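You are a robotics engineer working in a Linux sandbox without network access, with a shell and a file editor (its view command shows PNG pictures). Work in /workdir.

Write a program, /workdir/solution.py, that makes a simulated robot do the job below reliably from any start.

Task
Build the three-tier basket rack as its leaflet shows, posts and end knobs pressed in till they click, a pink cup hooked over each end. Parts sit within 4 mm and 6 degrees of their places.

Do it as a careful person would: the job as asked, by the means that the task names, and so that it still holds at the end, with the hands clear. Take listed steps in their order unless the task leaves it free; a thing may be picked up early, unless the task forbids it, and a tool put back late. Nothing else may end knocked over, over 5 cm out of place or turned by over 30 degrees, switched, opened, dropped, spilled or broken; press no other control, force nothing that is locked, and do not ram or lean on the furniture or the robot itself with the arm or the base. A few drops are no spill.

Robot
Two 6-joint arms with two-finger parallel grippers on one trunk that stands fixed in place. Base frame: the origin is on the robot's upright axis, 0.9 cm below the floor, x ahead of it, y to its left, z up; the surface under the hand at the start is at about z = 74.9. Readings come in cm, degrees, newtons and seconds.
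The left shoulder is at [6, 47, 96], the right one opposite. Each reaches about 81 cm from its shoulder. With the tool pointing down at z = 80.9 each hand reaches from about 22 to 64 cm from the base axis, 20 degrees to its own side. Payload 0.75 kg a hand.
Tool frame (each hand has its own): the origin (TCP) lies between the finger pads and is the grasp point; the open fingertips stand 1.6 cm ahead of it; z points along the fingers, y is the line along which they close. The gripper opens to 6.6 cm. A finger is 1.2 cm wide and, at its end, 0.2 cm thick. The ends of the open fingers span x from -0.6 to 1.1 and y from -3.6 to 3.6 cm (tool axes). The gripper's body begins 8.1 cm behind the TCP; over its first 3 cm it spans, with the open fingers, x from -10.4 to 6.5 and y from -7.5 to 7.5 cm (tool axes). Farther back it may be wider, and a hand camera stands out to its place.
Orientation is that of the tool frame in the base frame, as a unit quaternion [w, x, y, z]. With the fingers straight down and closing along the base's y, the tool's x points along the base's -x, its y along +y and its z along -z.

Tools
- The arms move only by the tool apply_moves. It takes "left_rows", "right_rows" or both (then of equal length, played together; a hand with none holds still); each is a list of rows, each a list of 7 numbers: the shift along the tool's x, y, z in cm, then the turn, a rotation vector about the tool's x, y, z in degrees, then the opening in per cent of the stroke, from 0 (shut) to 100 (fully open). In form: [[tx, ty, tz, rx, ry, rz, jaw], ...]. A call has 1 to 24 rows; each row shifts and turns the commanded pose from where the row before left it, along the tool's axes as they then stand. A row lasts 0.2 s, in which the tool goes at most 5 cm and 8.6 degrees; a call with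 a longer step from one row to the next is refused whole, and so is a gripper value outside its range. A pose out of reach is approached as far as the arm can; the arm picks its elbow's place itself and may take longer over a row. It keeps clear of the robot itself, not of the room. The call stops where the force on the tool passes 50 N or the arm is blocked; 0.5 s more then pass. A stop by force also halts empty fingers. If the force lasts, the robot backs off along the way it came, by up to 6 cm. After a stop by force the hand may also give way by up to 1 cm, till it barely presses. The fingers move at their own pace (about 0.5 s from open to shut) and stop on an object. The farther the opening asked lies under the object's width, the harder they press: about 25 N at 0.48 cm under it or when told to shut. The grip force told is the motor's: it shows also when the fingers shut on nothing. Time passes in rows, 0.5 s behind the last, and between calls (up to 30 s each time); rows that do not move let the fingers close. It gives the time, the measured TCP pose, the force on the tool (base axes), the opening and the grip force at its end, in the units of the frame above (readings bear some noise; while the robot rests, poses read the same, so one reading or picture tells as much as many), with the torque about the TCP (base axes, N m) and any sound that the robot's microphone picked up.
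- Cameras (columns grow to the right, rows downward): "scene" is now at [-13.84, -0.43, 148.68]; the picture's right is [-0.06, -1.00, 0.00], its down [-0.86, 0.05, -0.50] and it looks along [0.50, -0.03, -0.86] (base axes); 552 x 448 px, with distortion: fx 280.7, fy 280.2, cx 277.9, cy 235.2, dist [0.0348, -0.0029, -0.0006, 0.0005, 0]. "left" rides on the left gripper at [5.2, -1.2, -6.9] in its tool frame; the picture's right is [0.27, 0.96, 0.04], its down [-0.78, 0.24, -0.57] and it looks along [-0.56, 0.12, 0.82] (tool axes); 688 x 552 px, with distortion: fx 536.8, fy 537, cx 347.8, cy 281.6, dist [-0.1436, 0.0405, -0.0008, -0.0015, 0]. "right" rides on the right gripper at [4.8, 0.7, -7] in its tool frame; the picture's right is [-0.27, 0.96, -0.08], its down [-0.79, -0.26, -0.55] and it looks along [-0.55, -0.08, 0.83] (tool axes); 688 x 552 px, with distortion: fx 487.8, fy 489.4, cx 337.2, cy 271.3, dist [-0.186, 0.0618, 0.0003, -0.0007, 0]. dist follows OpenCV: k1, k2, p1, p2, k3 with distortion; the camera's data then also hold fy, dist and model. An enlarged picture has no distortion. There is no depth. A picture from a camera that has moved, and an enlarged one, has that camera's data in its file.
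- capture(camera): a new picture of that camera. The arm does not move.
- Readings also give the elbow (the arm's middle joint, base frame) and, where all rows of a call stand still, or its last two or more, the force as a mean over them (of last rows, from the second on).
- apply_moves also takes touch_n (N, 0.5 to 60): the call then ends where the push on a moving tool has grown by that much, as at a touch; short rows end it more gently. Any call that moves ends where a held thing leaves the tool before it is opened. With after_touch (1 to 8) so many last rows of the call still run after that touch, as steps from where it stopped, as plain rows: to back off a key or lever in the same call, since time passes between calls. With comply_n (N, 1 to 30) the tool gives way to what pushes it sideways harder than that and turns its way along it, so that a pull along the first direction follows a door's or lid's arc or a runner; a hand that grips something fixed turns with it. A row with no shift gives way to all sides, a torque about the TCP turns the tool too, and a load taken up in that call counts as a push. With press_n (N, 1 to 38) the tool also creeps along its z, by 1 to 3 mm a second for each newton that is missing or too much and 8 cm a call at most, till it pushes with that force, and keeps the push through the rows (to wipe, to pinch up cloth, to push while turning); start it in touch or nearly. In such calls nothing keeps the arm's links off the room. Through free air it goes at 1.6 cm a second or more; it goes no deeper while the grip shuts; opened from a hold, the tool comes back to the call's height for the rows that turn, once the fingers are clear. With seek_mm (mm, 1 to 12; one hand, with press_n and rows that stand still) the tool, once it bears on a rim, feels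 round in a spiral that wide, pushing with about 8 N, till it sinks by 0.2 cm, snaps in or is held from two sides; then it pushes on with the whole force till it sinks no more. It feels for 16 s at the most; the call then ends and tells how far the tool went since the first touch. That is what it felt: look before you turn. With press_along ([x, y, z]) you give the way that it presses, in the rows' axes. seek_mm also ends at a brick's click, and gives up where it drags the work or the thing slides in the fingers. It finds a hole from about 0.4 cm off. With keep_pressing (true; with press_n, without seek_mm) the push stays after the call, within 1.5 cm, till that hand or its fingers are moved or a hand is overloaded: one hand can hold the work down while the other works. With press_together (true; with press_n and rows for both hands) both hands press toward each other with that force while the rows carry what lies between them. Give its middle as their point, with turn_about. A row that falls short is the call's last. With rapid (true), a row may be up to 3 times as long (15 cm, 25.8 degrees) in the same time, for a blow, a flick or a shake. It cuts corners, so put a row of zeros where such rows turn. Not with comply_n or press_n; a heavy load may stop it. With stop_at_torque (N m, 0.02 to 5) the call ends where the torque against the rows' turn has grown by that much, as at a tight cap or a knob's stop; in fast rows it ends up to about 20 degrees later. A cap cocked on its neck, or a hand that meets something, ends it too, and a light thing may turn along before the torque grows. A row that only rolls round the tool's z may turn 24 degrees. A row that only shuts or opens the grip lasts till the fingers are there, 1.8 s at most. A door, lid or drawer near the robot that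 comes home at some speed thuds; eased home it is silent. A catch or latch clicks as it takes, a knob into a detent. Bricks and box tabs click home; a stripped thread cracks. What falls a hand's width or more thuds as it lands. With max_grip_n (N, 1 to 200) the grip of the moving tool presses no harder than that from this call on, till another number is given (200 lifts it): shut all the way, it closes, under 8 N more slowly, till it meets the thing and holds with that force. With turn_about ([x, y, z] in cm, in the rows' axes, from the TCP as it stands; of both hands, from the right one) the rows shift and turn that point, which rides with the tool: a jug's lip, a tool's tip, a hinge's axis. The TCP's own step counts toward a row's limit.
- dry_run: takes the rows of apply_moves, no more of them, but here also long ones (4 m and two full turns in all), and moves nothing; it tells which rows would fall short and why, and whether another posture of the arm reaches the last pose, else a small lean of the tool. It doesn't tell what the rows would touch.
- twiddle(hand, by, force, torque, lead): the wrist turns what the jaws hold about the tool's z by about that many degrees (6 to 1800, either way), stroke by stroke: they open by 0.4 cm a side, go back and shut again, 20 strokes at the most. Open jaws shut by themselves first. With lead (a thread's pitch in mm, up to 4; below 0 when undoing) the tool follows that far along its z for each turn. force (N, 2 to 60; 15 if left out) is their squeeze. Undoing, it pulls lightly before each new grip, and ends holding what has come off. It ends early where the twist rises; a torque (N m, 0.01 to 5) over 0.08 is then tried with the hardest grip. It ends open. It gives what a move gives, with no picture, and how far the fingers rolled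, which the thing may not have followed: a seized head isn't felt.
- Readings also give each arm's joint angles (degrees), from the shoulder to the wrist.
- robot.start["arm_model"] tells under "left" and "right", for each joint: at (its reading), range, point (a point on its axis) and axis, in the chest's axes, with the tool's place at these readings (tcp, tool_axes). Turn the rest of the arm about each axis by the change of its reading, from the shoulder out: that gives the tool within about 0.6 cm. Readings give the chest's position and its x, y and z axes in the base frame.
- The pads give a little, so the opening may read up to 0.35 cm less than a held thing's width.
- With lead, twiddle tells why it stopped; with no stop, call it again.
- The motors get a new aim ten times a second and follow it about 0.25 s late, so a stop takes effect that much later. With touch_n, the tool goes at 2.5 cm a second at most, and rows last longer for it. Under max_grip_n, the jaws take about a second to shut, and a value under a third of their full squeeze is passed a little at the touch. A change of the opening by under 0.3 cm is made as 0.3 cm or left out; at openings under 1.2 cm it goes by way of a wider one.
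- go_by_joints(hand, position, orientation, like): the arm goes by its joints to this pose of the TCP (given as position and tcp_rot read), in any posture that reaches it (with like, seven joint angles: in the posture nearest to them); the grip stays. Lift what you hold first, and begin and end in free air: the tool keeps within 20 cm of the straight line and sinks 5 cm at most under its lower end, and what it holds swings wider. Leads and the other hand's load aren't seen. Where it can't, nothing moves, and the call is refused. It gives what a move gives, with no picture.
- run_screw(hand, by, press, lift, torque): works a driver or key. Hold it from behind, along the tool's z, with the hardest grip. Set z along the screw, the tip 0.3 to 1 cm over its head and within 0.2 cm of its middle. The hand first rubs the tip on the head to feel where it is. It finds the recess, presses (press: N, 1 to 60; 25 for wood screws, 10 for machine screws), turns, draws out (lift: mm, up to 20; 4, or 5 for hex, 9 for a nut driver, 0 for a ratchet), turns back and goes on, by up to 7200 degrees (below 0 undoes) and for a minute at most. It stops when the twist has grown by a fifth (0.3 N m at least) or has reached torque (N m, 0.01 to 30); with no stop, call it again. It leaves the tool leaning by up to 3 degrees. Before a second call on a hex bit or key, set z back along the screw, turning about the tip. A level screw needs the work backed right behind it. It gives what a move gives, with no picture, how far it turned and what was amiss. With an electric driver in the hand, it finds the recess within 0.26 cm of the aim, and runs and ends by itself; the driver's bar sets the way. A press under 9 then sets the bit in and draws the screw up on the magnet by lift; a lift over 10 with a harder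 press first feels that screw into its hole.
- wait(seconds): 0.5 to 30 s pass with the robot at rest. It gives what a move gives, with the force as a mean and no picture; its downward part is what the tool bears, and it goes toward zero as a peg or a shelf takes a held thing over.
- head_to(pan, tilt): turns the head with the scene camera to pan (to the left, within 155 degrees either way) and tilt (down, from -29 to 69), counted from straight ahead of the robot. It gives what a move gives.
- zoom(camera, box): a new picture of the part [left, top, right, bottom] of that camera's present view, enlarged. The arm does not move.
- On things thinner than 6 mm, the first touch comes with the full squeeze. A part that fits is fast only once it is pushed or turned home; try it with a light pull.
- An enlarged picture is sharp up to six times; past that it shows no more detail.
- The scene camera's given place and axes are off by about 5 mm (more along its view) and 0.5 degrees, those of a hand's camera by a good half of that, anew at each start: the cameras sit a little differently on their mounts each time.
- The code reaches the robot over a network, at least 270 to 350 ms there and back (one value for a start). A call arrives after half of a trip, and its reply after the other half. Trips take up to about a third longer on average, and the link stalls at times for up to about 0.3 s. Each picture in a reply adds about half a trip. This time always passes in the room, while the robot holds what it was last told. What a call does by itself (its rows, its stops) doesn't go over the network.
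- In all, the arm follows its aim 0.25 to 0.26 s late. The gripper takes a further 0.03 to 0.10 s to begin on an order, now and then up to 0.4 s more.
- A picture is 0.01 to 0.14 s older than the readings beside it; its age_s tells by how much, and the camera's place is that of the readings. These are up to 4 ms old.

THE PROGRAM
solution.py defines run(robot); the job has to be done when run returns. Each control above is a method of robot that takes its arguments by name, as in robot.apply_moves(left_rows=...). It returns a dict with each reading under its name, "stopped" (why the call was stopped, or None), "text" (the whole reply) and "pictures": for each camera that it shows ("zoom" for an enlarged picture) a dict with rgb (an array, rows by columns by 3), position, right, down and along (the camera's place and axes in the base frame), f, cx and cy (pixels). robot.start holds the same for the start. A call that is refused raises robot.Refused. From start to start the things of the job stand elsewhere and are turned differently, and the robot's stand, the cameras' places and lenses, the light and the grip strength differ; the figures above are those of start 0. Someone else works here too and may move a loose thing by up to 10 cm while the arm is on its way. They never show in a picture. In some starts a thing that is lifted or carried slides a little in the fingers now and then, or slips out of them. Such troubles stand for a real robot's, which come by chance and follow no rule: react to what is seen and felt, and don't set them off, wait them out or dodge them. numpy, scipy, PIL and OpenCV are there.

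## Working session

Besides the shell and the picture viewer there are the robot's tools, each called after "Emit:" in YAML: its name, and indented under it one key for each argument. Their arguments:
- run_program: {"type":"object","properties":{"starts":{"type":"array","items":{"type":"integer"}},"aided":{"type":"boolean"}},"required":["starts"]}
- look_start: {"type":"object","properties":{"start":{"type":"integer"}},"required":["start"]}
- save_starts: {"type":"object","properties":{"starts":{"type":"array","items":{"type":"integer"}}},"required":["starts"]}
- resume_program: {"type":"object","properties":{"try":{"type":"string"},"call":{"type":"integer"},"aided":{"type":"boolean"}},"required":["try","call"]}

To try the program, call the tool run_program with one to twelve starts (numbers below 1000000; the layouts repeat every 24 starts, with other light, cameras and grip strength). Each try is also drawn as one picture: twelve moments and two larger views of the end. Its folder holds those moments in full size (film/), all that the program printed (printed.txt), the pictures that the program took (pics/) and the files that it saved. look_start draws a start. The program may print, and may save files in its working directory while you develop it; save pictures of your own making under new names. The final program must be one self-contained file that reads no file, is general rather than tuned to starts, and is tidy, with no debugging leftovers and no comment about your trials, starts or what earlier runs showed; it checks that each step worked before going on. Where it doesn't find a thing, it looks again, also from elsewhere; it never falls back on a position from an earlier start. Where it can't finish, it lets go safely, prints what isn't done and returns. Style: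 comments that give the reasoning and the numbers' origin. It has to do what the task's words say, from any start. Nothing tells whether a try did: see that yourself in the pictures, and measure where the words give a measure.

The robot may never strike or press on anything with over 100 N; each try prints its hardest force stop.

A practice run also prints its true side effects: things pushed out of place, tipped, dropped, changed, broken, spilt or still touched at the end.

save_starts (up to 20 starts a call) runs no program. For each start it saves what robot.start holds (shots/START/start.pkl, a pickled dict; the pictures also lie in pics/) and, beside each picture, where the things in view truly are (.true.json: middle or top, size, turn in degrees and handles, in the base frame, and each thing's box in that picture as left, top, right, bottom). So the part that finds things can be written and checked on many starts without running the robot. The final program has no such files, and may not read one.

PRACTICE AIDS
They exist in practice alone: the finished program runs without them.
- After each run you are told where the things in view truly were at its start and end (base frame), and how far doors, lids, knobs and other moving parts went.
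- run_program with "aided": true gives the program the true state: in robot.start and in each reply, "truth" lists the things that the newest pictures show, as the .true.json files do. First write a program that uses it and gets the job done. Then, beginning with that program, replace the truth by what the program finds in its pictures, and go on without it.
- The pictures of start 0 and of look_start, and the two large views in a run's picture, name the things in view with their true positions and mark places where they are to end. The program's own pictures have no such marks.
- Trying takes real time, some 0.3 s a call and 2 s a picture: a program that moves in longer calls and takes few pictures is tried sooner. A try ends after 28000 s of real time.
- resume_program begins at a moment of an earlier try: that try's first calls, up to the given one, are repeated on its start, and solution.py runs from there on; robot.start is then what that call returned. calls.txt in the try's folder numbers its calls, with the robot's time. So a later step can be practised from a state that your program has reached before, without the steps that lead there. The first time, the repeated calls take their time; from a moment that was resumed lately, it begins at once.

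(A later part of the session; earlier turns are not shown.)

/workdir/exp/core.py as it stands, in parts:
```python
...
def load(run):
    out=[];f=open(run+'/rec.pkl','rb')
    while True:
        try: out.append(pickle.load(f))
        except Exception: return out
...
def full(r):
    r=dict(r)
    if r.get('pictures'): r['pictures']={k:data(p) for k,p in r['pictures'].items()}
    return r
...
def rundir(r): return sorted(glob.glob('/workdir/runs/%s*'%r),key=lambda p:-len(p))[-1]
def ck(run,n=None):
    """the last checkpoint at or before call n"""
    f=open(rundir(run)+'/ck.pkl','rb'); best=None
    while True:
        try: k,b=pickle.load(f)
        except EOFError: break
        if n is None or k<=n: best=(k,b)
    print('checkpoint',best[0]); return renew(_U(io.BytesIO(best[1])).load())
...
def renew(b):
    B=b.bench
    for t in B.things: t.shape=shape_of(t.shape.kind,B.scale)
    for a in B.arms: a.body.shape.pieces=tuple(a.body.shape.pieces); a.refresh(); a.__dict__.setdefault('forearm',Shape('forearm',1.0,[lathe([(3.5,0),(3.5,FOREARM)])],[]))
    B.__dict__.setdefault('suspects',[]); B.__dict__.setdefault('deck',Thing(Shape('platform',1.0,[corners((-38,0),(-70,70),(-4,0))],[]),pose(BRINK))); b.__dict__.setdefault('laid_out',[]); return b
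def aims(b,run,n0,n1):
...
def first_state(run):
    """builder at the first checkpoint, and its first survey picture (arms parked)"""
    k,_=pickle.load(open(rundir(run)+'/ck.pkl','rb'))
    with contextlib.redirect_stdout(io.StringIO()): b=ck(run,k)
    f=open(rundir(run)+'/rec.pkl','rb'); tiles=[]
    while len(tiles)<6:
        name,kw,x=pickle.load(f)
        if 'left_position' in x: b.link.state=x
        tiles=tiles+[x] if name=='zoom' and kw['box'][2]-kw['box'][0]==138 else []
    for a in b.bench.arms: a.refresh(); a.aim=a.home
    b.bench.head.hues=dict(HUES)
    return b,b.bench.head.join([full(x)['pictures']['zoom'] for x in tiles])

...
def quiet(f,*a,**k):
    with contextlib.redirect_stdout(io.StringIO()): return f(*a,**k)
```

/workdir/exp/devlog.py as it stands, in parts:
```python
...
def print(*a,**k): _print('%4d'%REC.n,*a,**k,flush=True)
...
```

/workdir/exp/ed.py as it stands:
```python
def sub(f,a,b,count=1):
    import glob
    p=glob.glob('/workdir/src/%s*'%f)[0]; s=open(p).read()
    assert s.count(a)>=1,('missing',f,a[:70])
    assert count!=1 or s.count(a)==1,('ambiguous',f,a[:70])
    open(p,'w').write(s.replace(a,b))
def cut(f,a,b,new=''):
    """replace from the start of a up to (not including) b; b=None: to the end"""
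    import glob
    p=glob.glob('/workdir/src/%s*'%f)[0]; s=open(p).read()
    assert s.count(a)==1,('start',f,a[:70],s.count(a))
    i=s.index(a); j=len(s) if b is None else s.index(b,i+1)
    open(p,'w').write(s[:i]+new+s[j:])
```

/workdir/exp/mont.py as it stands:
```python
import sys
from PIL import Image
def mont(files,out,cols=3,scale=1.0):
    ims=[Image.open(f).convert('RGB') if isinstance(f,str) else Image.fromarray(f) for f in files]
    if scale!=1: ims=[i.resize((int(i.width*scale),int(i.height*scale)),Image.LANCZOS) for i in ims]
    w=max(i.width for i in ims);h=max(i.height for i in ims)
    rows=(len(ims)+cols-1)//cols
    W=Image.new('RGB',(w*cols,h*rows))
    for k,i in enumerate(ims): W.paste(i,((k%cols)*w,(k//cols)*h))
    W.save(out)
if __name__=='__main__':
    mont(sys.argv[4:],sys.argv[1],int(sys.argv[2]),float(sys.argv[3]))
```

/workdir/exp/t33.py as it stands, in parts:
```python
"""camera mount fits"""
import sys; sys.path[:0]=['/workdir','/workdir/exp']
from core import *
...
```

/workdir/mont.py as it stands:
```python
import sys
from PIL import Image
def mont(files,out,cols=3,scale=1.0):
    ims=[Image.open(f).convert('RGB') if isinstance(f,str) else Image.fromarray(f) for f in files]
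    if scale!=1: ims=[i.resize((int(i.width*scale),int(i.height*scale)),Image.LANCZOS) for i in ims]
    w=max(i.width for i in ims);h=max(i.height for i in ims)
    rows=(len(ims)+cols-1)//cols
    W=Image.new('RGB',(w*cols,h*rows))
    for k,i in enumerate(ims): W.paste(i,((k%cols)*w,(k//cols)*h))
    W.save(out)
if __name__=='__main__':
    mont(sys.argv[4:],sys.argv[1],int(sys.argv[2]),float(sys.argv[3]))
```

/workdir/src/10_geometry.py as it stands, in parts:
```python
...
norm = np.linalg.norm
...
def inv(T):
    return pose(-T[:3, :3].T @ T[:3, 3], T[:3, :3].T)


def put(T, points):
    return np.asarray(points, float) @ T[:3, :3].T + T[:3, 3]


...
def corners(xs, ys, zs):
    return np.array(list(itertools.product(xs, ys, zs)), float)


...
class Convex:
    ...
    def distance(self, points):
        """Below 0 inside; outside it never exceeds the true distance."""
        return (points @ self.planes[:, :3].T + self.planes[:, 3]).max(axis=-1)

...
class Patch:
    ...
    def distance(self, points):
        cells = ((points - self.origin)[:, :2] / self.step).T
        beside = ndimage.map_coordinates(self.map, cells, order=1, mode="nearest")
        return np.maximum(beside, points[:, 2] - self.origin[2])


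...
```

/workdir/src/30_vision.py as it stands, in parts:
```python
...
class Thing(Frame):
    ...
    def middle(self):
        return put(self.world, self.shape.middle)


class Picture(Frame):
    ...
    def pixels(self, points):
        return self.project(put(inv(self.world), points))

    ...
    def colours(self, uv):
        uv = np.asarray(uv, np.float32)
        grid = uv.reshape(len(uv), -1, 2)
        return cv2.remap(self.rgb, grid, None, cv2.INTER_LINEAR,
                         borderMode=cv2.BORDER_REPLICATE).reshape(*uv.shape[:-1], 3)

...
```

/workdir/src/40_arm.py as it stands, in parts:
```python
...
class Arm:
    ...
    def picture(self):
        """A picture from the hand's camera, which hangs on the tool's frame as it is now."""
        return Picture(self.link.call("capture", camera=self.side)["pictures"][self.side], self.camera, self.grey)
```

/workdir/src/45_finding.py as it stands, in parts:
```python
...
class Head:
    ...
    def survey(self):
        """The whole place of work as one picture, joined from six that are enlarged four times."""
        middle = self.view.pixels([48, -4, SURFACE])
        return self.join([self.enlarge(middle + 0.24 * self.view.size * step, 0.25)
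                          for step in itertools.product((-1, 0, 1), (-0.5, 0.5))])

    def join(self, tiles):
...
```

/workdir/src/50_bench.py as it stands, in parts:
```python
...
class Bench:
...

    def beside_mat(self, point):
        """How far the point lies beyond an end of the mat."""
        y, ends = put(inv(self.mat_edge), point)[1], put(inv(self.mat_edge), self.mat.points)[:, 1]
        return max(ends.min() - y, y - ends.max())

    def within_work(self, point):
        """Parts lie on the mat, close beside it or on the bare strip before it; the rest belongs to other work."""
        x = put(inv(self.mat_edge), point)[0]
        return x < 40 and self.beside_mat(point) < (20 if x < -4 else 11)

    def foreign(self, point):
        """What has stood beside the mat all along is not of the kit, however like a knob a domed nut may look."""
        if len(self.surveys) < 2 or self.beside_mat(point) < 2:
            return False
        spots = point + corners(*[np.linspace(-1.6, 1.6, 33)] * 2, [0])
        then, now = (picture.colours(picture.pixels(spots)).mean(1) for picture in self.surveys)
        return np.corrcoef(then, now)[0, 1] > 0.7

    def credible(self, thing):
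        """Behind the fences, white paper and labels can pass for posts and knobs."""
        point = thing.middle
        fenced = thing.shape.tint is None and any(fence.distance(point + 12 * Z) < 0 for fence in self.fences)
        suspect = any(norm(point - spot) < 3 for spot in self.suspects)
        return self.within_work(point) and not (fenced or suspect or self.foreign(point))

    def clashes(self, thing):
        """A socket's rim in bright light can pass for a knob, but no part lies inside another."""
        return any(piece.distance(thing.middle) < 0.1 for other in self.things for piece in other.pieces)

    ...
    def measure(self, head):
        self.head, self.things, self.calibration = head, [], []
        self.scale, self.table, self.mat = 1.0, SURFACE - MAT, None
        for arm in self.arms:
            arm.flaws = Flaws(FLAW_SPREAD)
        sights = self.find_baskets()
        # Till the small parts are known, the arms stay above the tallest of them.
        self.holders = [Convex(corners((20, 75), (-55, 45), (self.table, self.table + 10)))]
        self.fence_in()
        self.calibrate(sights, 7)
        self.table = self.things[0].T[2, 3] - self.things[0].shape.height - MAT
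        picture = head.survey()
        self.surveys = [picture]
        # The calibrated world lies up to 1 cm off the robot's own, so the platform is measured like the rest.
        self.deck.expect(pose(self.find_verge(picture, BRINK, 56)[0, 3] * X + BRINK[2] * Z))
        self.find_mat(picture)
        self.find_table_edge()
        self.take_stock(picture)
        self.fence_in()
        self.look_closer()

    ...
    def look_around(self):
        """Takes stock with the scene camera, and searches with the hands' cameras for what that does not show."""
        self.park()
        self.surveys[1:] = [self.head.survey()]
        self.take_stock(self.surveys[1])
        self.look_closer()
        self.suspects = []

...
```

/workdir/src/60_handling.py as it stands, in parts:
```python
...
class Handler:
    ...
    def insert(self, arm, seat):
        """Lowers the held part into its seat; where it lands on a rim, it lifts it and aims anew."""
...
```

```bash
cd /workdir
sed -i "s/B.__dict__.setdefault('suspects',\[\]);/B.__dict__.setdefault('suspects',[]); B.surveys=[];/" exp/core.py exp/devlog.py
cat src/45_finding.py; for r in 27 41 29; do echo == $r; grep -n "studied\|Setback\|lost\|Given\|not done" runs/029_start$r/log.txt | tail -22 | cut -c1-170; done
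```

```text
# ----------------------------------------------------------------------------
# The scene camera, and finding parts in its pictures.
# ----------------------------------------------------------------------------

SURFACE = 74.9  # the height of the work as the task gives it; the true one is measured
# Ranges of hue, with their limits midway between the kit's colours.
HUES = {"wood": (10, 70), "green": (120, 186), "blue": (188, 227), "purple": (228, 280), "cup": (320, 368)}
# The place of work is searched in cells of 8 cm, within which the perspective changes too little to matter.
CELLS = list(itertools.product(range(23, 84, 8), range(-52, 54, 8)))


def shape_of(kind, scale):
    if kind in Basket.COLOURS:
        return Basket(kind, scale)
    return {"divider": Divider, "cup": Cup}[kind](scale) if kind in ("divider", "cup") else Pegged(kind, scale)


def resting(shape, R):
    """The pose in which a shape, turned by R, rests on z = 0 with its middle over the origin."""
    return pose([*-(R @ shape.middle)[:2], -(shape.points @ R[2]).min()], R)


def stances(shape):
    """The ways in which a part may rest: (in its holder or not, poses), the usual ones first."""
    def all_round(leans, step, period=360):
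        return [resting(shape, turn(Z * yaw) @ turn(lean)) for lean in leans for yaw in np.arange(0, period, step)]

    if isinstance(shape, Basket):
        return [(False, all_round([0 * X], 5, 180))]
    if isinstance(shape, Cup):
        return [(False, all_round([0 * X], 9)), (False, all_round([-90 * Y, 81 * Y, 90 * X, -90 * X, 180 * X], 10))]
    # The holders keep dividers 5.5 mm and pegs 2 mm above the mat.
    if isinstance(shape, Divider):
        return [(True, [raised(T, 0.55) for T in all_round([0 * X], 3, 180)]),
                (False, all_round([90 * X], 4, 180) + all_round([45 * X], 4))]
    standing = (True, [raised(resting(shape, np.eye(3)), 0.2)])
    if shape.kind == "knob":
        return [standing, (False, all_round([180 * X], 360) + all_round([65 * X, 100 * X, 145 * X], 24))]
    return [standing, (False, all_round([92 * X], 8)),
            (False, all_round([15 * X], 30) + all_round([32 * X], 15) + all_round([72 * X, 108 * X], 8))]


def loosen(thing, slack):
    """Lets fits shift a resting thing by about slack, and lift or tip it as far as such a thing may be."""
    lean = 1.0 if thing.sunk else 30 / thing.shape.radius
    R = np.kron(np.eye(2), thing.world[:3, :3])
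    spread = np.array([slack, slack, 0.15 if thing.sunk else 0.5, lean, lean, 60 * slack / thing.shape.radius])
    thing.expect(thing.T, R.T @ np.diag(spread ** 2) @ R)


def silhouette(picture, things):
    mask = np.zeros(picture.size[::-1], np.uint8)
    for thing in things:
        for piece in thing.pieces:
            cv2.fillConvexPoly(mask, cv2.convexHull(picture.pixels(piece.points).round().astype(np.int32)), 1)
    return mask > 0


def share_in(mask, uv):
    return ndimage.map_coordinates(mask, uv.T[::-1], order=0).mean()


def fair_merit(thing):
    """Grey and white are everywhere, so out of their holders such parts have to show nearly their whole outline."""
    return 0.55 if thing.shape.tint is not None else 0.68 if thing.sunk else 0.78


def mistaken(thing, sights):
    """Posts in line with a view pass for one another; tells whether the other length fits the sights better."""
    shape = thing.shape
    if shape.kind not in Pegged.LENGTHS or support(sights) > 0.93:
        return False
    other = Pegged(next(kind for kind in Pegged.LENGTHS if kind != shape.kind), shape.scale)
    # It shares the thing's foot or, out of the holder, perhaps its top.
    for shift in (0, shape.length - other.length)[:2 - thing.sunk]:
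        rival = Thing(other, thing.T @ pose(shift * Z))
        rival.sunk = thing.sunk
        loosen(rival, 0.4)
        views = [Sight(sight.picture, rival, sight.screens) for sight in sights]
        locate(views, 1.0, tries=2)
        print('   rival', shape.kind, round(support(sights), 2), round(support(views), 2))  # DEV
        if support(views) > max(support(sights) + 0.07, 0.75):
            return True
    return False


def guesses(probe, poses, stain, cells, ground, credible):
    """Up to 40 things like the probe's, roughly where they may be in the cells, the likeliest first."""
    picture, shape = probe.picture, probe.thing.shape
    field = np.dstack([picture.slopes(shape.tint), np.float32(stain[::2, ::2])])
    busy = stain[::2, ::2] & ((norm(field[..., :2], axis=2) > 0.4) | (shape.tint is not None))
    out = []
    for x, y in cells:
        spot = np.array([x, y, ground(x, y)])
        per_cm = picture.per_cm(spot)
        centre = picture.pixels(spot + put(poses[0], shape.middle)) / 2
        (left, top), (right, bottom) = np.maximum([centre - 2.4 * per_cm, centre + 2.4 * per_cm], 0).astype(int)
        if busy[top:bottom, left:right].sum() < 0.012 * (shape.radius * per_cm) ** 2 or per_cm > 50:
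            continue
        for T in poses:
            if probe.draw(pose(spot) @ T, border=-60) > 12:
                score, shift = probe.scores(4.5 * per_cm, field)
                middle, at = put(T, shape.middle), spot
                for _ in range(2):
                    at = picture.at_height(picture.pixels(spot + middle) + shift, ground(*at[:2]) + middle[2])[0]
                out.append((score, pose(at - middle) @ T))
    things = []
    for thing in filter(credible, (Thing(shape, T) for _, T in sorted(out, key=lambda guess: -guess[0]))):
        # One spot that is rich in edges must not use up all the guesses.
        if sum(norm(thing.middle - other.middle) < 2.5 for other in things) < 10:
            things.append(thing)
        if len(things) == 40:
            break
    return things


class Head:
    """The scene camera. It is turned to the work once and then stays, so its error stays too."""

    def __init__(self, link, pan, tilt):
        self.link = link
        link.call("head_to", pan=pan, tilt=tilt)
        self.view = Picture(link.call("capture", camera="scene")["pictures"]["scene"])
        bare_table = corners(range(24, 34), range(-30, 30, 2), [SURFACE])
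        self.grey = np.median(self.view.colours(self.view.pixels(bare_table)), axis=0)
        self.hues = dict(HUES)

    def enlarge(self, centre, share):
        half = self.view.size * share / 2
        centre = np.clip(centre, half, self.view.size - half)
        box = [int(v) for v in np.r_[centre - half, centre + half]]
        return self.link.call("zoom", camera="scene", box=box)["pictures"]["zoom"]

    def zoom(self, things, margin=1.5):
        """An enlarged picture that holds the things, and is still sharp (6 times at most)."""
        uv = self.view.pixels(np.vstack([put(thing.world, thing.shape.points) for thing in things]))
        span = np.ptp(uv, axis=0) + 2 * margin * self.view.per_cm(things[0].middle)
        share = np.clip((span / self.view.size).max(), 1 / 6, 0.99)
        return Picture(self.enlarge((uv.min(0) + uv.max(0)) / 2, share), self.view, self.grey)

    def overview(self):
        return Picture(self.enlarge(self.view.pixels([55, -4, SURFACE]), 0.65), self.view, self.grey)

    def survey(self):
        """The whole place of work as one picture, joined from six that are enlarged four times."""
        middle = self.view.pixels([48, -4, SURFACE])
        return self.join([self.enlarge(middle + 0.24 * self.view.size * step, 0.25)
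                          for step in itertools.product((-1, 0, 1), (-0.5, 0.5))])

    def join(self, tiles):
        f = 4 * self.view.f[0]
        firsts = np.array([-np.array([tile["cx"], tile["cy"]]) * f / tile["f"] for tile in tiles])
        lasts = firsts + [np.array(tile["rgb"].shape[1::-1]) * f / tile["f"] for tile in tiles]
        origin = firsts.min(0)
        size = tuple(int(v) for v in lasts.max(0) - origin)
        rgb = np.zeros((*size[::-1], 3), np.uint8)
        for tile, first in zip(tiles, firsts):
            cv2.warpAffine(tile["rgb"], np.c_[np.eye(2) * f / tile["f"], first - origin], size, rgb,
                           borderMode=cv2.BORDER_TRANSPARENT)
        data = {**tiles[0], "rgb": rgb, "f": f, "fy": f, "cx": -origin[0], "cy": -origin[1]}
        picture = Picture(data, self.view, self.grey)
        if "divider" not in self.hues:
            # Yellow lies only some 16 degrees of hue above wood, and the light shifts both by nearly as much.
            holders = corners(np.arange(36, 58, 0.3), np.arange(-10, 32, 0.3), [SURFACE + 2])
            u, v = picture.pixels(holders).astype(int).T
            split = np.median(picture.hsv[0][v, u][self.stain(picture, "wood")[v, u]]) + 8
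            self.hues.update(wood=(split - 17, split), divider=(split, 70))
        return picture

    def stain(self, picture, kind, shaded=False):
        """Where the picture has a kind's colour. White is told from the table only where it is not shaded."""
        key = self.hues.get(kind, (kind, shaded))
        if key not in picture.stains:
            hue, strength, light = picture.hsv
            if kind in self.hues:
                mask = ((hue - key[0]) % 360 < key[1] - key[0]) & (strength > 0.2) & (strength * light > 0.2)
            elif kind == "short post":
                mask = (strength < 0.3) & (light > (0.3 if shaded else 0.4)) & (light < 1.3)
            else:
                mask = (strength < 0.23) & (light > (0.72 if shaded else 1.15))
            picture.stains[key] = mask
        return picture.stains[key]

    def merit(self, sight, stain):
        """How well a fitted sight is borne out, 1 at best: by its edges and by the colours beside them."""
        picture, thing, shape = sight.picture, sight.thing, sight.thing.shape
        if sight.count < 20:
            return 0.0
        if isinstance(shape, Pegged) and thing.sunk:
            foot = picture.pixels(put(thing.world, ring(1.7 * shape.scale, 0)))
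            if share_in(self.stain(picture, "wood"), foot) < 0.2:
                return 0.0
        inside = min(1.0, share_in(stain, sight.uv - 2.5 * sight.normal) / (0.5 if shape.tint is None else 0.7))
        # White that runs on beyond a knob's outline belongs to its peg, or to some other thing.
        spill = share_in(self.stain(picture, "knob"), sight.uv + 4 * sight.normal) if shape.kind == "knob" else 0.0
        return sight.support * inside - 0.7 * spill

    def search(self, picture, shape, known, cells, ground, credible=None):
        """Offers what looks like a thing of that shape, the likeliest first, each with its merit.

        known is asked anew after each offer for the things that are accounted for.
        """
        close_by = picture.parent is not self.view
        offered, trials = [], {}

        def unexplained():
            """Its colour outside known things, as it is asked of a loose thing and of one in its holder."""
            free = ~silhouette(picture, [t for t in known() if not isinstance(t.shape, Basket)])
            return [free & self.stain(picture, shape.kind, shaded) for shaded in (close_by, True)]

        def judge(things):
            stains = unexplained()
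            twins = offered + [t.middle for t in known() if t.shape.kind == shape.kind]
            for thing in things:
                thing.T = thing.prior.copy()
                sight = Sight(picture, thing, known())
                refine([sight], (8, 5, 3, 2.5))
                new = all(norm(thing.middle - middle) > 1.2 for middle in twins)
                trials[thing] = self.merit(sight, stains[thing.sunk]) if new else 0.0

        def offers(allowance):
            while trials:
                best = max(trials, key=lambda t: trials[t] - fair_merit(t))
                if trials[best] < fair_merit(best) - allowance:
                    return
                offered.append(best.middle)
                print('   ?', shape.kind, round(trials[best], 2), best.middle, round(angle(best.T[:3, 2], Z)))  # DEV
                yield best, trials.pop(best)
                judge([t for t in trials if trials[t] > 0.3 and norm(t.middle - offered[-1]) < 2 * shape.radius])

        for sunk, poses in stances(shape):
            probe, count = Sight(picture, Thing(shape, pose())), None
            probe.thing.sunk = sunk
            # A cell gives one guess for each pose, so another pass may find a neighbour.
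            while count != len(offered):
                count = len(offered)
                things = guesses(probe, poses, unexplained()[sunk], cells, ground, credible)
                for thing in things:
                    thing.sunk = sunk
                    loosen(thing, 1.0)
                judge(things)
                yield from offers(0.0)
        # From close by, chance makes fewer outlines.
        if close_by:
            yield from offers(0.12)


== 27
551:1121 studied [37.27  2.62 78.58] 53 60 0.61 3.6 [0.0, 0.65, 0.64]
553:1134 studied [ 71.57 -28.31  75.62] 57 -124 0.29 3.6 [0.85, 0.19, 0.3]
555:1140 studied [ 37.98 -31.82  74.52] 66 82 0.32 3.6 [0.65, 0.21, 0.28]
556:1140 Setback: no knob is to be seen
559:1163 studied [35.65 11.7  74.44] 73 173 0.75 0 [0.83]
561:1179 studied [35.41 -7.36 74.44] 173 3 0.92 0 [1.0, 0.96, 0.94]
563:1187 studied [ 39.66 -13.14  75.47] 98 -98 0.38 3.6 [0.23, 0.53, 0.35]
565:1192 studied [36.65 13.26 76.35] 147 90 0.46 3.6 [0.15, 0.43, 0.51]
566:1207 Setback: no knob is to be seen
569:1259 Setback: no knob is to be seen
572:1287 studied [74.99 17.99 75.66] 141 44 0.62 3.6 [0.81, 0.72, 0.46]
573:1313 Setback: no knob is to be seen
575:1365 Setback: no knob is to be seen
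578:1385 studied [72.44 28.63 75.14] 149 -63 0.39 3.6 [0.43, 0.32, 0.48]
580:1396 studied [35.44 11.7  74.42] 172 70 0.92 0 [0.97, 0.95, 0.93]
582:1417 studied [38.13  8.95 74.77] 70 93 0.47 3.6 [0.72, 0.45, 0.33]
584:1430 studied [38.39 -9.71 75.24] 0 154 0.35 3.6 [0.57, 0.26, 0.36]
585:1432 Setback: no knob is to be seen
588:1454 studied [39.64  2.29 78.57] 0 -164 0.47 3.6 [0.88, 0.52, 0.32]
590:1462 studied [35.18 11.71 74.21] 173 22 0.95 0 [1.0, 0.99, 1.0]
591:1491 Setback: no knob is to be seen
592:1494 Given up, since no knob is to be seen. Not fitted: cup (2), knob (1).
== 41
439: 895 studied [40.03 45.09 75.16] 20 168 0.67 3.6 [0.83, 0.51, 0.71]
441: 899 studied [34.54 11.46 75.41] 14 30 0.7 3.6 [0.25, 0.87, 0.85]
443: 909 studied [40.46 45.23 75.05] 165 -27 0.63 3.6 [0.72, 0.51, 0.67]
445: 916 studied [39.62 44.92 75.18] 151 -38 0.65 3.6 [0.85, 0.64, 0.58]
447: 921 studied [33.39 10.77 74.65] 159 12 0.87 0 [0.77, 0.99, 0.99]
449: 928 studied [33.56 10.86 74.76] 178 34 0.89 0 [0.9, 0.97, 0.92]
451: 934 studied [34.46 -8.49 75.38] 177 -60 0.74 0 [0.32, 0.87, 0.93]
453: 943 studied [33.62 10.83 74.89] 180 -5 0.92 0 [0.98, 0.95, 0.96]
454: 971 Setback: no knob is to be seen
457: 987 studied [44.98 42.61 75.02] 171 83 0.8 0 [0.96, 0.53, 1.0]
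458: 987    lost knob [44.98 42.61 75.02]
459: 987 Setback: no grip brings the knob to its place
462:1003 studied [40.2  45.35 73.66] 14 -117 0.89 0 [0.74, 1.0, 1.0]
492:1049 Setback: the knob did not click
505:1074 Setback: the knob did not click
516:1096 Setback: the knob did not click
529:1120 Setback: the knob did not click
541:1143 Setback: the knob did not click
555:1169 Setback: the knob did not click
569:1195 Setback: the knob did not click
584:1221 Setback: the knob did not click
585:1221 Given up, since the knob did not click. Not fitted: cup (2), knob (1).
== 29
596:1254 Setback: no grip brings the knob to its place
599:1264 studied [ 28.12 -11.54  75.69] 58 172 0.83 0 [0.91]
601:1273 studied [45.81 43.1  76.04] 158 -13 0.62 3.6 [0.6, 0.51, 0.8]
603:1282 studied [46.07 42.9  75.86] 156 26 0.64 3.6 [0.64, 0.68, 0.65]
605:1289 studied [36.05 11.74 75.62] 71 60 0.87 0 [0.75, 0.96, 0.98]
607:1300 studied [46.09 42.96 75.47] 159 20 0.69 3.6 [0.6, 0.77, 0.74]
608:1300    lost knob [46.09 42.96 75.47]
609:1300 Setback: no grip brings the knob to its place
612:1314 studied [ 27.73 -11.49  75.57] 95 -8 0.91 0 [0.95, 0.86, 0.98]
613:1314    lost knob [ 27.73 -11.49  75.57]
614:1314 Setback: no grip brings the knob to its place
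617:1349 studied [35.93 11.62 75.48] 163 21 0.92 0 [0.81, 0.99, 0.98]
619:1359 studied [36.19 11.94 75.99] 178 52 0.89 0 [0.98, 0.76, 0.97]
621:1371 studied [71.92 36.2  75.63] 93 -178 0.4 3.6 [0.37, 0.46, 0.36]
623:1377 studied [39.97 -5.04 76.09] 140 178 0.34 3.6 [0.51, 0.34, 0.3]
625:1390 studied [46.37 43.13 75.12] 170 54 0.71 3.6 [0.84, 0.65, 0.7]
626:1390    lost knob [46.37 43.13 75.12]
627:1390 Setback: no grip brings the knob to its place
632:1406 studied [ 27.74 -11.5   75.56] 94 -9 0.93 0 [0.96, 0.94, 0.94]
633:1406    lost knob [ 27.74 -11.5   75.56]
634:1406 Setback: no grip brings the knob to its place
635:1409 Given up, since no grip brings the knob to its place. Not fitted: cup (2), knob (1).
```

```bash
cd /workdir && cat > exp/t34.py <<'EOF'
import sys; sys.path[:0]=['/workdir','/workdir/exp']
exec(open('/workdir/exp/core.py').read())
def surveys(run,b):
    f=open(rundir(run)+'/rec.pkl','rb'); tiles=[]; n=-1
    while True:
        try: name,kw,x=pickle.load(f); n+=1
        except EOFError: return
        tiles=tiles+[x] if name=='zoom' and kw['box'][2]-kw['box'][0]==138 else []
        if len(tiles)==6:
            yield n,b.bench.head.join([full(x)['pictures']['zoom'] for x in tiles]); tiles=[]
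for run,pts in (('029_start27',[(38.6,45.2,75.2),(32,49,75)]),('029_start41',[(40.2,45.35,73.66),(40.03,45.09,75.16),(44.98,42.61,75.02)]),('029_start29',[(46.09,42.96,75.47)])):
    b,P=first_state(run); B=b.bench
    print(run,'table',B.table,'beside',[round(B.beside_mat(np.array(p)),1) for p in pts],[B.within_work(np.array(p)) for p in pts], 'max part', max(B.beside_mat(t.middle) for t in B.things))
    S=None; out=[]
    for n,S in surveys(run,b):
        B.surveys=[P,S]
        cs=[]
        for p in pts:
            spots = np.array(p) + corners(*[np.linspace(-1.6, 1.6, 33)] * 2, [0])
            then, now = (picture.colours(picture.pixels(spots)).mean(1) for picture in B.surveys)
            cs.append(round(np.corrcoef(then,now)[0,1],2))
        out.append((n,cs))
    print(out)
    if run.endswith('27'): cv2.imwrite('/tmp/m.png',np.vstack([P.rgb,S.rgb])[:,:,::-1][::2,::2])
EOF
python3 exp/t34.py
cat > /tmp/q.py <<'EOF'
import sys; sys.path[:0]=['/workdir','/workdir/exp']
exec(open('/workdir/exp/core.py').read())
for r in sorted(glob.glob('/workdir/runs/02[568]_*/ck.pkl')):
    run=r.split('/')[-2]
    k,_=pickle.load(open(r,'rb')); b=quiet(ck,run,k); B=b.bench
    t=max(B.things,key=lambda t:B.beside_mat(t.middle))
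    ends=put(inv(B.mat_edge),B.mat.points)[:,1]
    print(run,ends.min().round(),ends.max().round(),t.shape.kind,round(B.beside_mat(t.middle),1),t.middle.round(), end=' | ')
EOF
python3 /tmp/q.py
```

```text
029_start27 table 73.35336629656518 beside [11.4, 15.2] [False, True] max part -5.8839317764836565
[(64, [1.0, 1.0]), (197, [1.0, 0.48]), (210, [1.0, 0.38]), (544, [0.98, 0.27]), (702, [0.98, 0.16]), (907, [0.98, -0.14]), (1081, [0.05, -0.14]), (1150, [0.06, -0.14]), (1217, [0.05, -0.14]), (1269, [0.02, -0.14]), (1324, [0.02, -0.14]), (1375, [-0.03, -0.14]), (1442, [-0.01, -0.14])]
025_start25 -31.0 38.0 cup 4.9 [ 59. -34.  78.] | 025_start29 -44.0 35.0 short post 0.7 [47. 35. 76.] | 025_start30 -40.0 43.0 cup -6.9 [ 55. -31.  78.] | 025_start32 -40.0 43.0 long post -7.3 [42. 36. 79.] | 025_start33 -43.0 38.0 green -2.7 [ 64. -41.  77.] | 025_start36 -44.0 39.0 cup -5.3 [ 46. -38.  78.] | 025_start37 -55.0 29.0 cup -4.9 [ 40. -50.  78.] | 025_start39 -47.0 36.0 cup -6.6 [ 52. -40.  78.] | 025_start42 -42.0 41.0 cup -6.1 [ 54. -35.  78.] | 025_start43 -40.0 32.0 cup 1.4 [ 34. -41.  77.] | 026_start41 -44.0 34.0 green -2.1 [ 69. -40.  76.] | 026_start46 -44.0 37.0 cup -5.6 [ 45. -38.  78.] | 026_start47 -45.0 36.0 short post -6.3 [53. 30. 79.] | 026_start49 -31.0 38.0 cup 5.0 [ 58. -34.  78.] | 026_start50 -34.0 36.0 cup 4.3 [ 42. -38.  77.] | 026_start51 -46.0 34.0 long post -5.8 [50. 28. 79.] | 026_start52 -46.0 33.0 green -3.6 [ 67. -43.  77.] | 026_start55 -47.0 37.0 cup -7.4 [ 50. -39.  78.] | 026_start56 -40.0 43.0 long post -7.3 [42. 36. 79.] | 026_start58 -41.0 38.0 short post -1.1 [41. 37. 76.] | 026_start59 -47.0 31.0 cup -5.0 [ 50. -42.  78.] | 026_start64 -43.0 40.0 short post -2.3 [44. 39. 75.] | 028_start48 -31.0 41.0 cup 7.1 [ 52. -37.  78.] | 028_start50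 -34.0 36.0 cup 4.6 [ 42. -38.  77.] | 028_start53 -45.0 34.0 short post 0.5 [47. 35. 76.] | 028_start54 -40.0 43.0 cup -6.8 [ 54. -32.  78.] | 028_start57 -43.0 38.0 green -2.7 [ 64. -41.  76.] | 028_start60 -43.0 39.0 cup -5.4 [ 46. -38.  78.] | 028_start61 -54.0 29.0 cup -4.9 [ 40. -50.  78.] | 028_start62 -42.0 39.0 cup -4.9 [ 44. -37.  78.] | 028_start63 -46.0 36.0 cup -6.6 [ 52. -40.  78.] | 028_start68 -43.0 36.0 cup -5.7 [ 42. -38.  78.] | 028_start69 -49.0 30.0 cup -5.7 [ 44. -43.  78.] | 028_start88 -42.0 40.0 short post -2.3 [44. 39. 75.] | Traceback (most recent call last):
  File "/workdir/exp/t34.py", line 24, in <module>
    if run.endswith('27'): cv2.imwrite('/tmp/m.png',np.vstack([P.rgb,S.rgb])[:,:,::-1][::2,::2])
                                                    ~~~~~~~~~^^^^^^^^^^^^^^^
    return _nx.concatenate(arrs, 0, dtype=dtype, casting=casting)
           ~~~~~~~~~~~~~~~^^^^^^^^^^^^^^^^^^^^^^^^^^^^^^^^^^^^^^^
ValueError: all the input array dimensions except for the concatenation axis must match exactly, but along dimension 1, the array at index 0 has size 1524 and the array at index 1 has size 1528
```

```bash
cd /workdir && cat > /tmp/p.py <<'EOF'
import sys; sys.path.insert(0,'/workdir/exp')
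from ed import *
cut('50','    def beside_mat(self, point):','    def clashes(self, thing):','''    def beside_mat(self, point):
        """How far the point lies beyond the mat's right end, and beyond its left one."""
        y, ends = put(inv(self.mat_edge), point)[1], put(inv(self.mat_edge), self.mat.points)[:, 1]
        return np.array([ends.min() - y, y - ends.max()])

    def within_work(self, point):
        """Parts lie on the mat, close beside it or on the bare strip before it; the rest belongs to other work."""
        x = put(inv(self.mat_edge), point)[0]
        return x < 40 and (self.beside_mat(point) < (20 if x < -4 else [14, 11])).all()

    def foreign(self, point):
        """A knob that has stood beside the mat all along is none of the kit's: a domed nut looks much like one."""
        if self.beside_mat(point).max() < 2:
            return False
        spots = point + corners(*[np.linspace(-1.6, 1.6, 33)] * 2, [0])
        then, now = (picture.colours(picture.pixels(spots)).mean(1) for picture in self.surveys)
        return np.cov(then, now)[0, 1] > 0.7 * then.std() * now.std()

    def credible(self, thing):
        """Behind the fences, white paper and labels can pass for posts and knobs."""
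        point = thing.middle
        fenced = thing.shape.tint is None and any(fence.distance(point + 12 * Z) < 0 for fence in self.fences)
        suspect = any(norm(point - spot) < 3 for spot in self.suspects)
        return self.within_work(point) and not (fenced or suspect or thing.shape.kind == "knob" and self.foreign(point))

''')
sub('50','self.surveys = [picture]\n','self.surveys = [picture, picture]\n')
sub('50','self.surveys[1:] = [self.head.survey()]','self.surveys[1] = self.head.survey()')
EOF
cat exp/ed.py; python3 /tmp/p.py; sed -n 40,72p src/50_bench.py
sed -i "s/B.surveys=\[\];/B.surveys=[None,None];/" exp/core.py exp/devlog.py
python3 - <<'EOF'
s=open('/workdir/exp/core.py').read()
s=s.replace("    return b,b.bench.head.join([full(x)['pictures']['zoom'] for x in tiles])","    P=b.bench.head.join([full(x)['pictures']['zoom'] for x in tiles]); b.bench.surveys=[P,P]\n    return b,P")
open('/workdir/exp/core.py','w').write(s)
s=open('/workdir/exp/t34.py').read()
s=s.replace("round(B.beside_mat(np.array(p)),1)","B.beside_mat(np.array(p)).max().round(1)").replace("max(B.beside_mat(t.middle) for","max(B.beside_mat(t.middle).max() for").replace("cs.append(round(np.corrcoef(then,now)[0,1],2))","cs.append((round(np.corrcoef(then,now)[0,1],2),int(B.foreign(np.array(p)))))")
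s=s[:s.index("    if run.endswith('27')")]
open('/workdir/exp/t34.py','w').write(s)
EOF
python3 exp/t34.py
```

```text
def sub(f,a,b,count=1):
    import glob
    p=glob.glob('/workdir/src/%s*'%f)[0]; s=open(p).read()
    assert s.count(a)>=1,('missing',f,a[:70])
    assert count!=1 or s.count(a)==1,('ambiguous',f,a[:70])
    open(p,'w').write(s.replace(a,b))
def cut(f,a,b,new=''):
    """replace from the start of a up to (not including) b; b=None: to the end"""
    import glob
    p=glob.glob('/workdir/src/%s*'%f)[0]; s=open(p).read()
    assert s.count(a)==1,('start',f,a[:70],s.count(a))
    i=s.index(a); j=len(s) if b is None else s.index(b,i+1)
    open(p,'w').write(s[:i]+new+s[j:])
        return max(floors + [self.table + MAT * on_mat])

    def beside_mat(self, point):
        """How far the point lies beyond the mat's right end, and beyond its left one."""
        y, ends = put(inv(self.mat_edge), point)[1], put(inv(self.mat_edge), self.mat.points)[:, 1]
        return np.array([ends.min() - y, y - ends.max()])

    def within_work(self, point):
        """Parts lie on the mat, close beside it or on the bare strip before it; the rest belongs to other work."""
        x = put(inv(self.mat_edge), point)[0]
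        return x < 40 and (self.beside_mat(point) < (20 if x < -4 else [14, 11])).all()

    def foreign(self, point):
        """A knob that has stood beside the mat all along is none of the kit's: a domed nut looks much like one."""
        if self.beside_mat(point).max() < 2:
            return False
        spots = point + corners(*[np.linspace(-1.6, 1.6, 33)] * 2, [0])
        then, now = (picture.colours(picture.pixels(spots)).mean(1) for picture in self.surveys)
        return np.cov(then, now)[0, 1] > 0.7 * then.std() * now.std()

    def credible(self, thing):
        """Behind the fences, white paper and labels can pass for posts and knobs."""
        point = thing.middle
        fenced = thing.shape.tint is None and any(fence.distance(point + 12 * Z) < 0 for fence in self.fences)
        suspect = any(norm(point - spot) < 3 for spot in self.suspects)
        return self.within_work(point) and not (fenced or suspect or thing.shape.kind == "knob" and self.foreign(point))

    def clashes(self, thing):
        """A socket's rim in bright light can pass for a knob, but no part lies inside another."""
        return any(piece.distance(thing.middle) < 0.1 for other in self.things for piece in other.pieces)

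    # --- getting to know the robot and the place

029_start27 table 73.35336629656518 beside [11.4, 15.2] [False, True] max part -5.8839317764836565
[(64, [(1.0, 1), (1.0, 1)]), (197, [(1.0, 1), (0.48, 0)]), (210, [(1.0, 1), (0.38, 0)]), (544, [(0.98, 1), (0.27, 0)]), (702, [(0.98, 1), (0.16, 0)]), (907, [(0.98, 1), (-0.14, 0)]), (1081, [(0.05, 0), (-0.14, 0)]), (1150, [(0.06, 0), (-0.14, 0)]), (1217, [(0.05, 0), (-0.14, 0)]), (1269, [(0.02, 0), (-0.14, 0)]), (1324, [(0.02, 0), (-0.14, 0)]), (1375, [(-0.03, 0), (-0.14, 0)]), (1442, [(-0.01, 0), (-0.14, 0)])]
029_start41 table 73.54086123951079 beside [11.0, 10.7, 8.0] [True, True, True] max part -2.3045121935803863
[(64, [(1.0, 1), (1.0, 1), (1.0, 1)]), (381, [(1.0, 1), (1.0, 1), (1.0, 1)]), (845, [(1.0, 1), (1.0, 1), (0.99, 1)]), (889, [(1.0, 1), (1.0, 1), (0.99, 1)]), (981, [(1.0, 1), (1.0, 1), (0.99, 1)]), (997, [(1.0, 1), (1.0, 1), (0.99, 1)]), (1056, [(-0.47, 0), (-0.06, 0), (0.99, 1)]), (1081, [(-0.45, 0), (-0.07, 0), (0.99, 1)]), (1103, [(-0.47, 0), (-0.08, 0), (0.99, 1)]), (1127, [(-0.46, 0), (-0.08, 0), (0.99, 1)]), (1150, [(-0.44, 0), (-0.03, 0), (0.99, 1)]), (1176, [(-0.43, 0), (-0.03, 0), (0.99, 1)]), (1202, [(-0.43, 0), (-0.03, 0), (0.99, 1)])]
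029_start29 table 74.45800532679723 beside [8.3] [True] max part 0.658015432844536
[(65, [(1.0, 1)]), (229, [(0.98, 1)]), (295, [(0.98, 1)]), (580, [(0.99, 1)]), (619, [(0.99, 1)]), (650, [(0.99, 1)]), (784, [(0.99, 1)]), (891, [(0.99, 1)]), (977, [(0.99, 1)]), (1120, [(0.99, 1)]), (1169, [(0.99, 1)]), (1183, [(0.99, 1)]), (1264, [(0.99, 1)]), (1310, [(0.99, 1)]), (1324, [(0.99, 1)]), (1401, [(0.99, 1)])]
```

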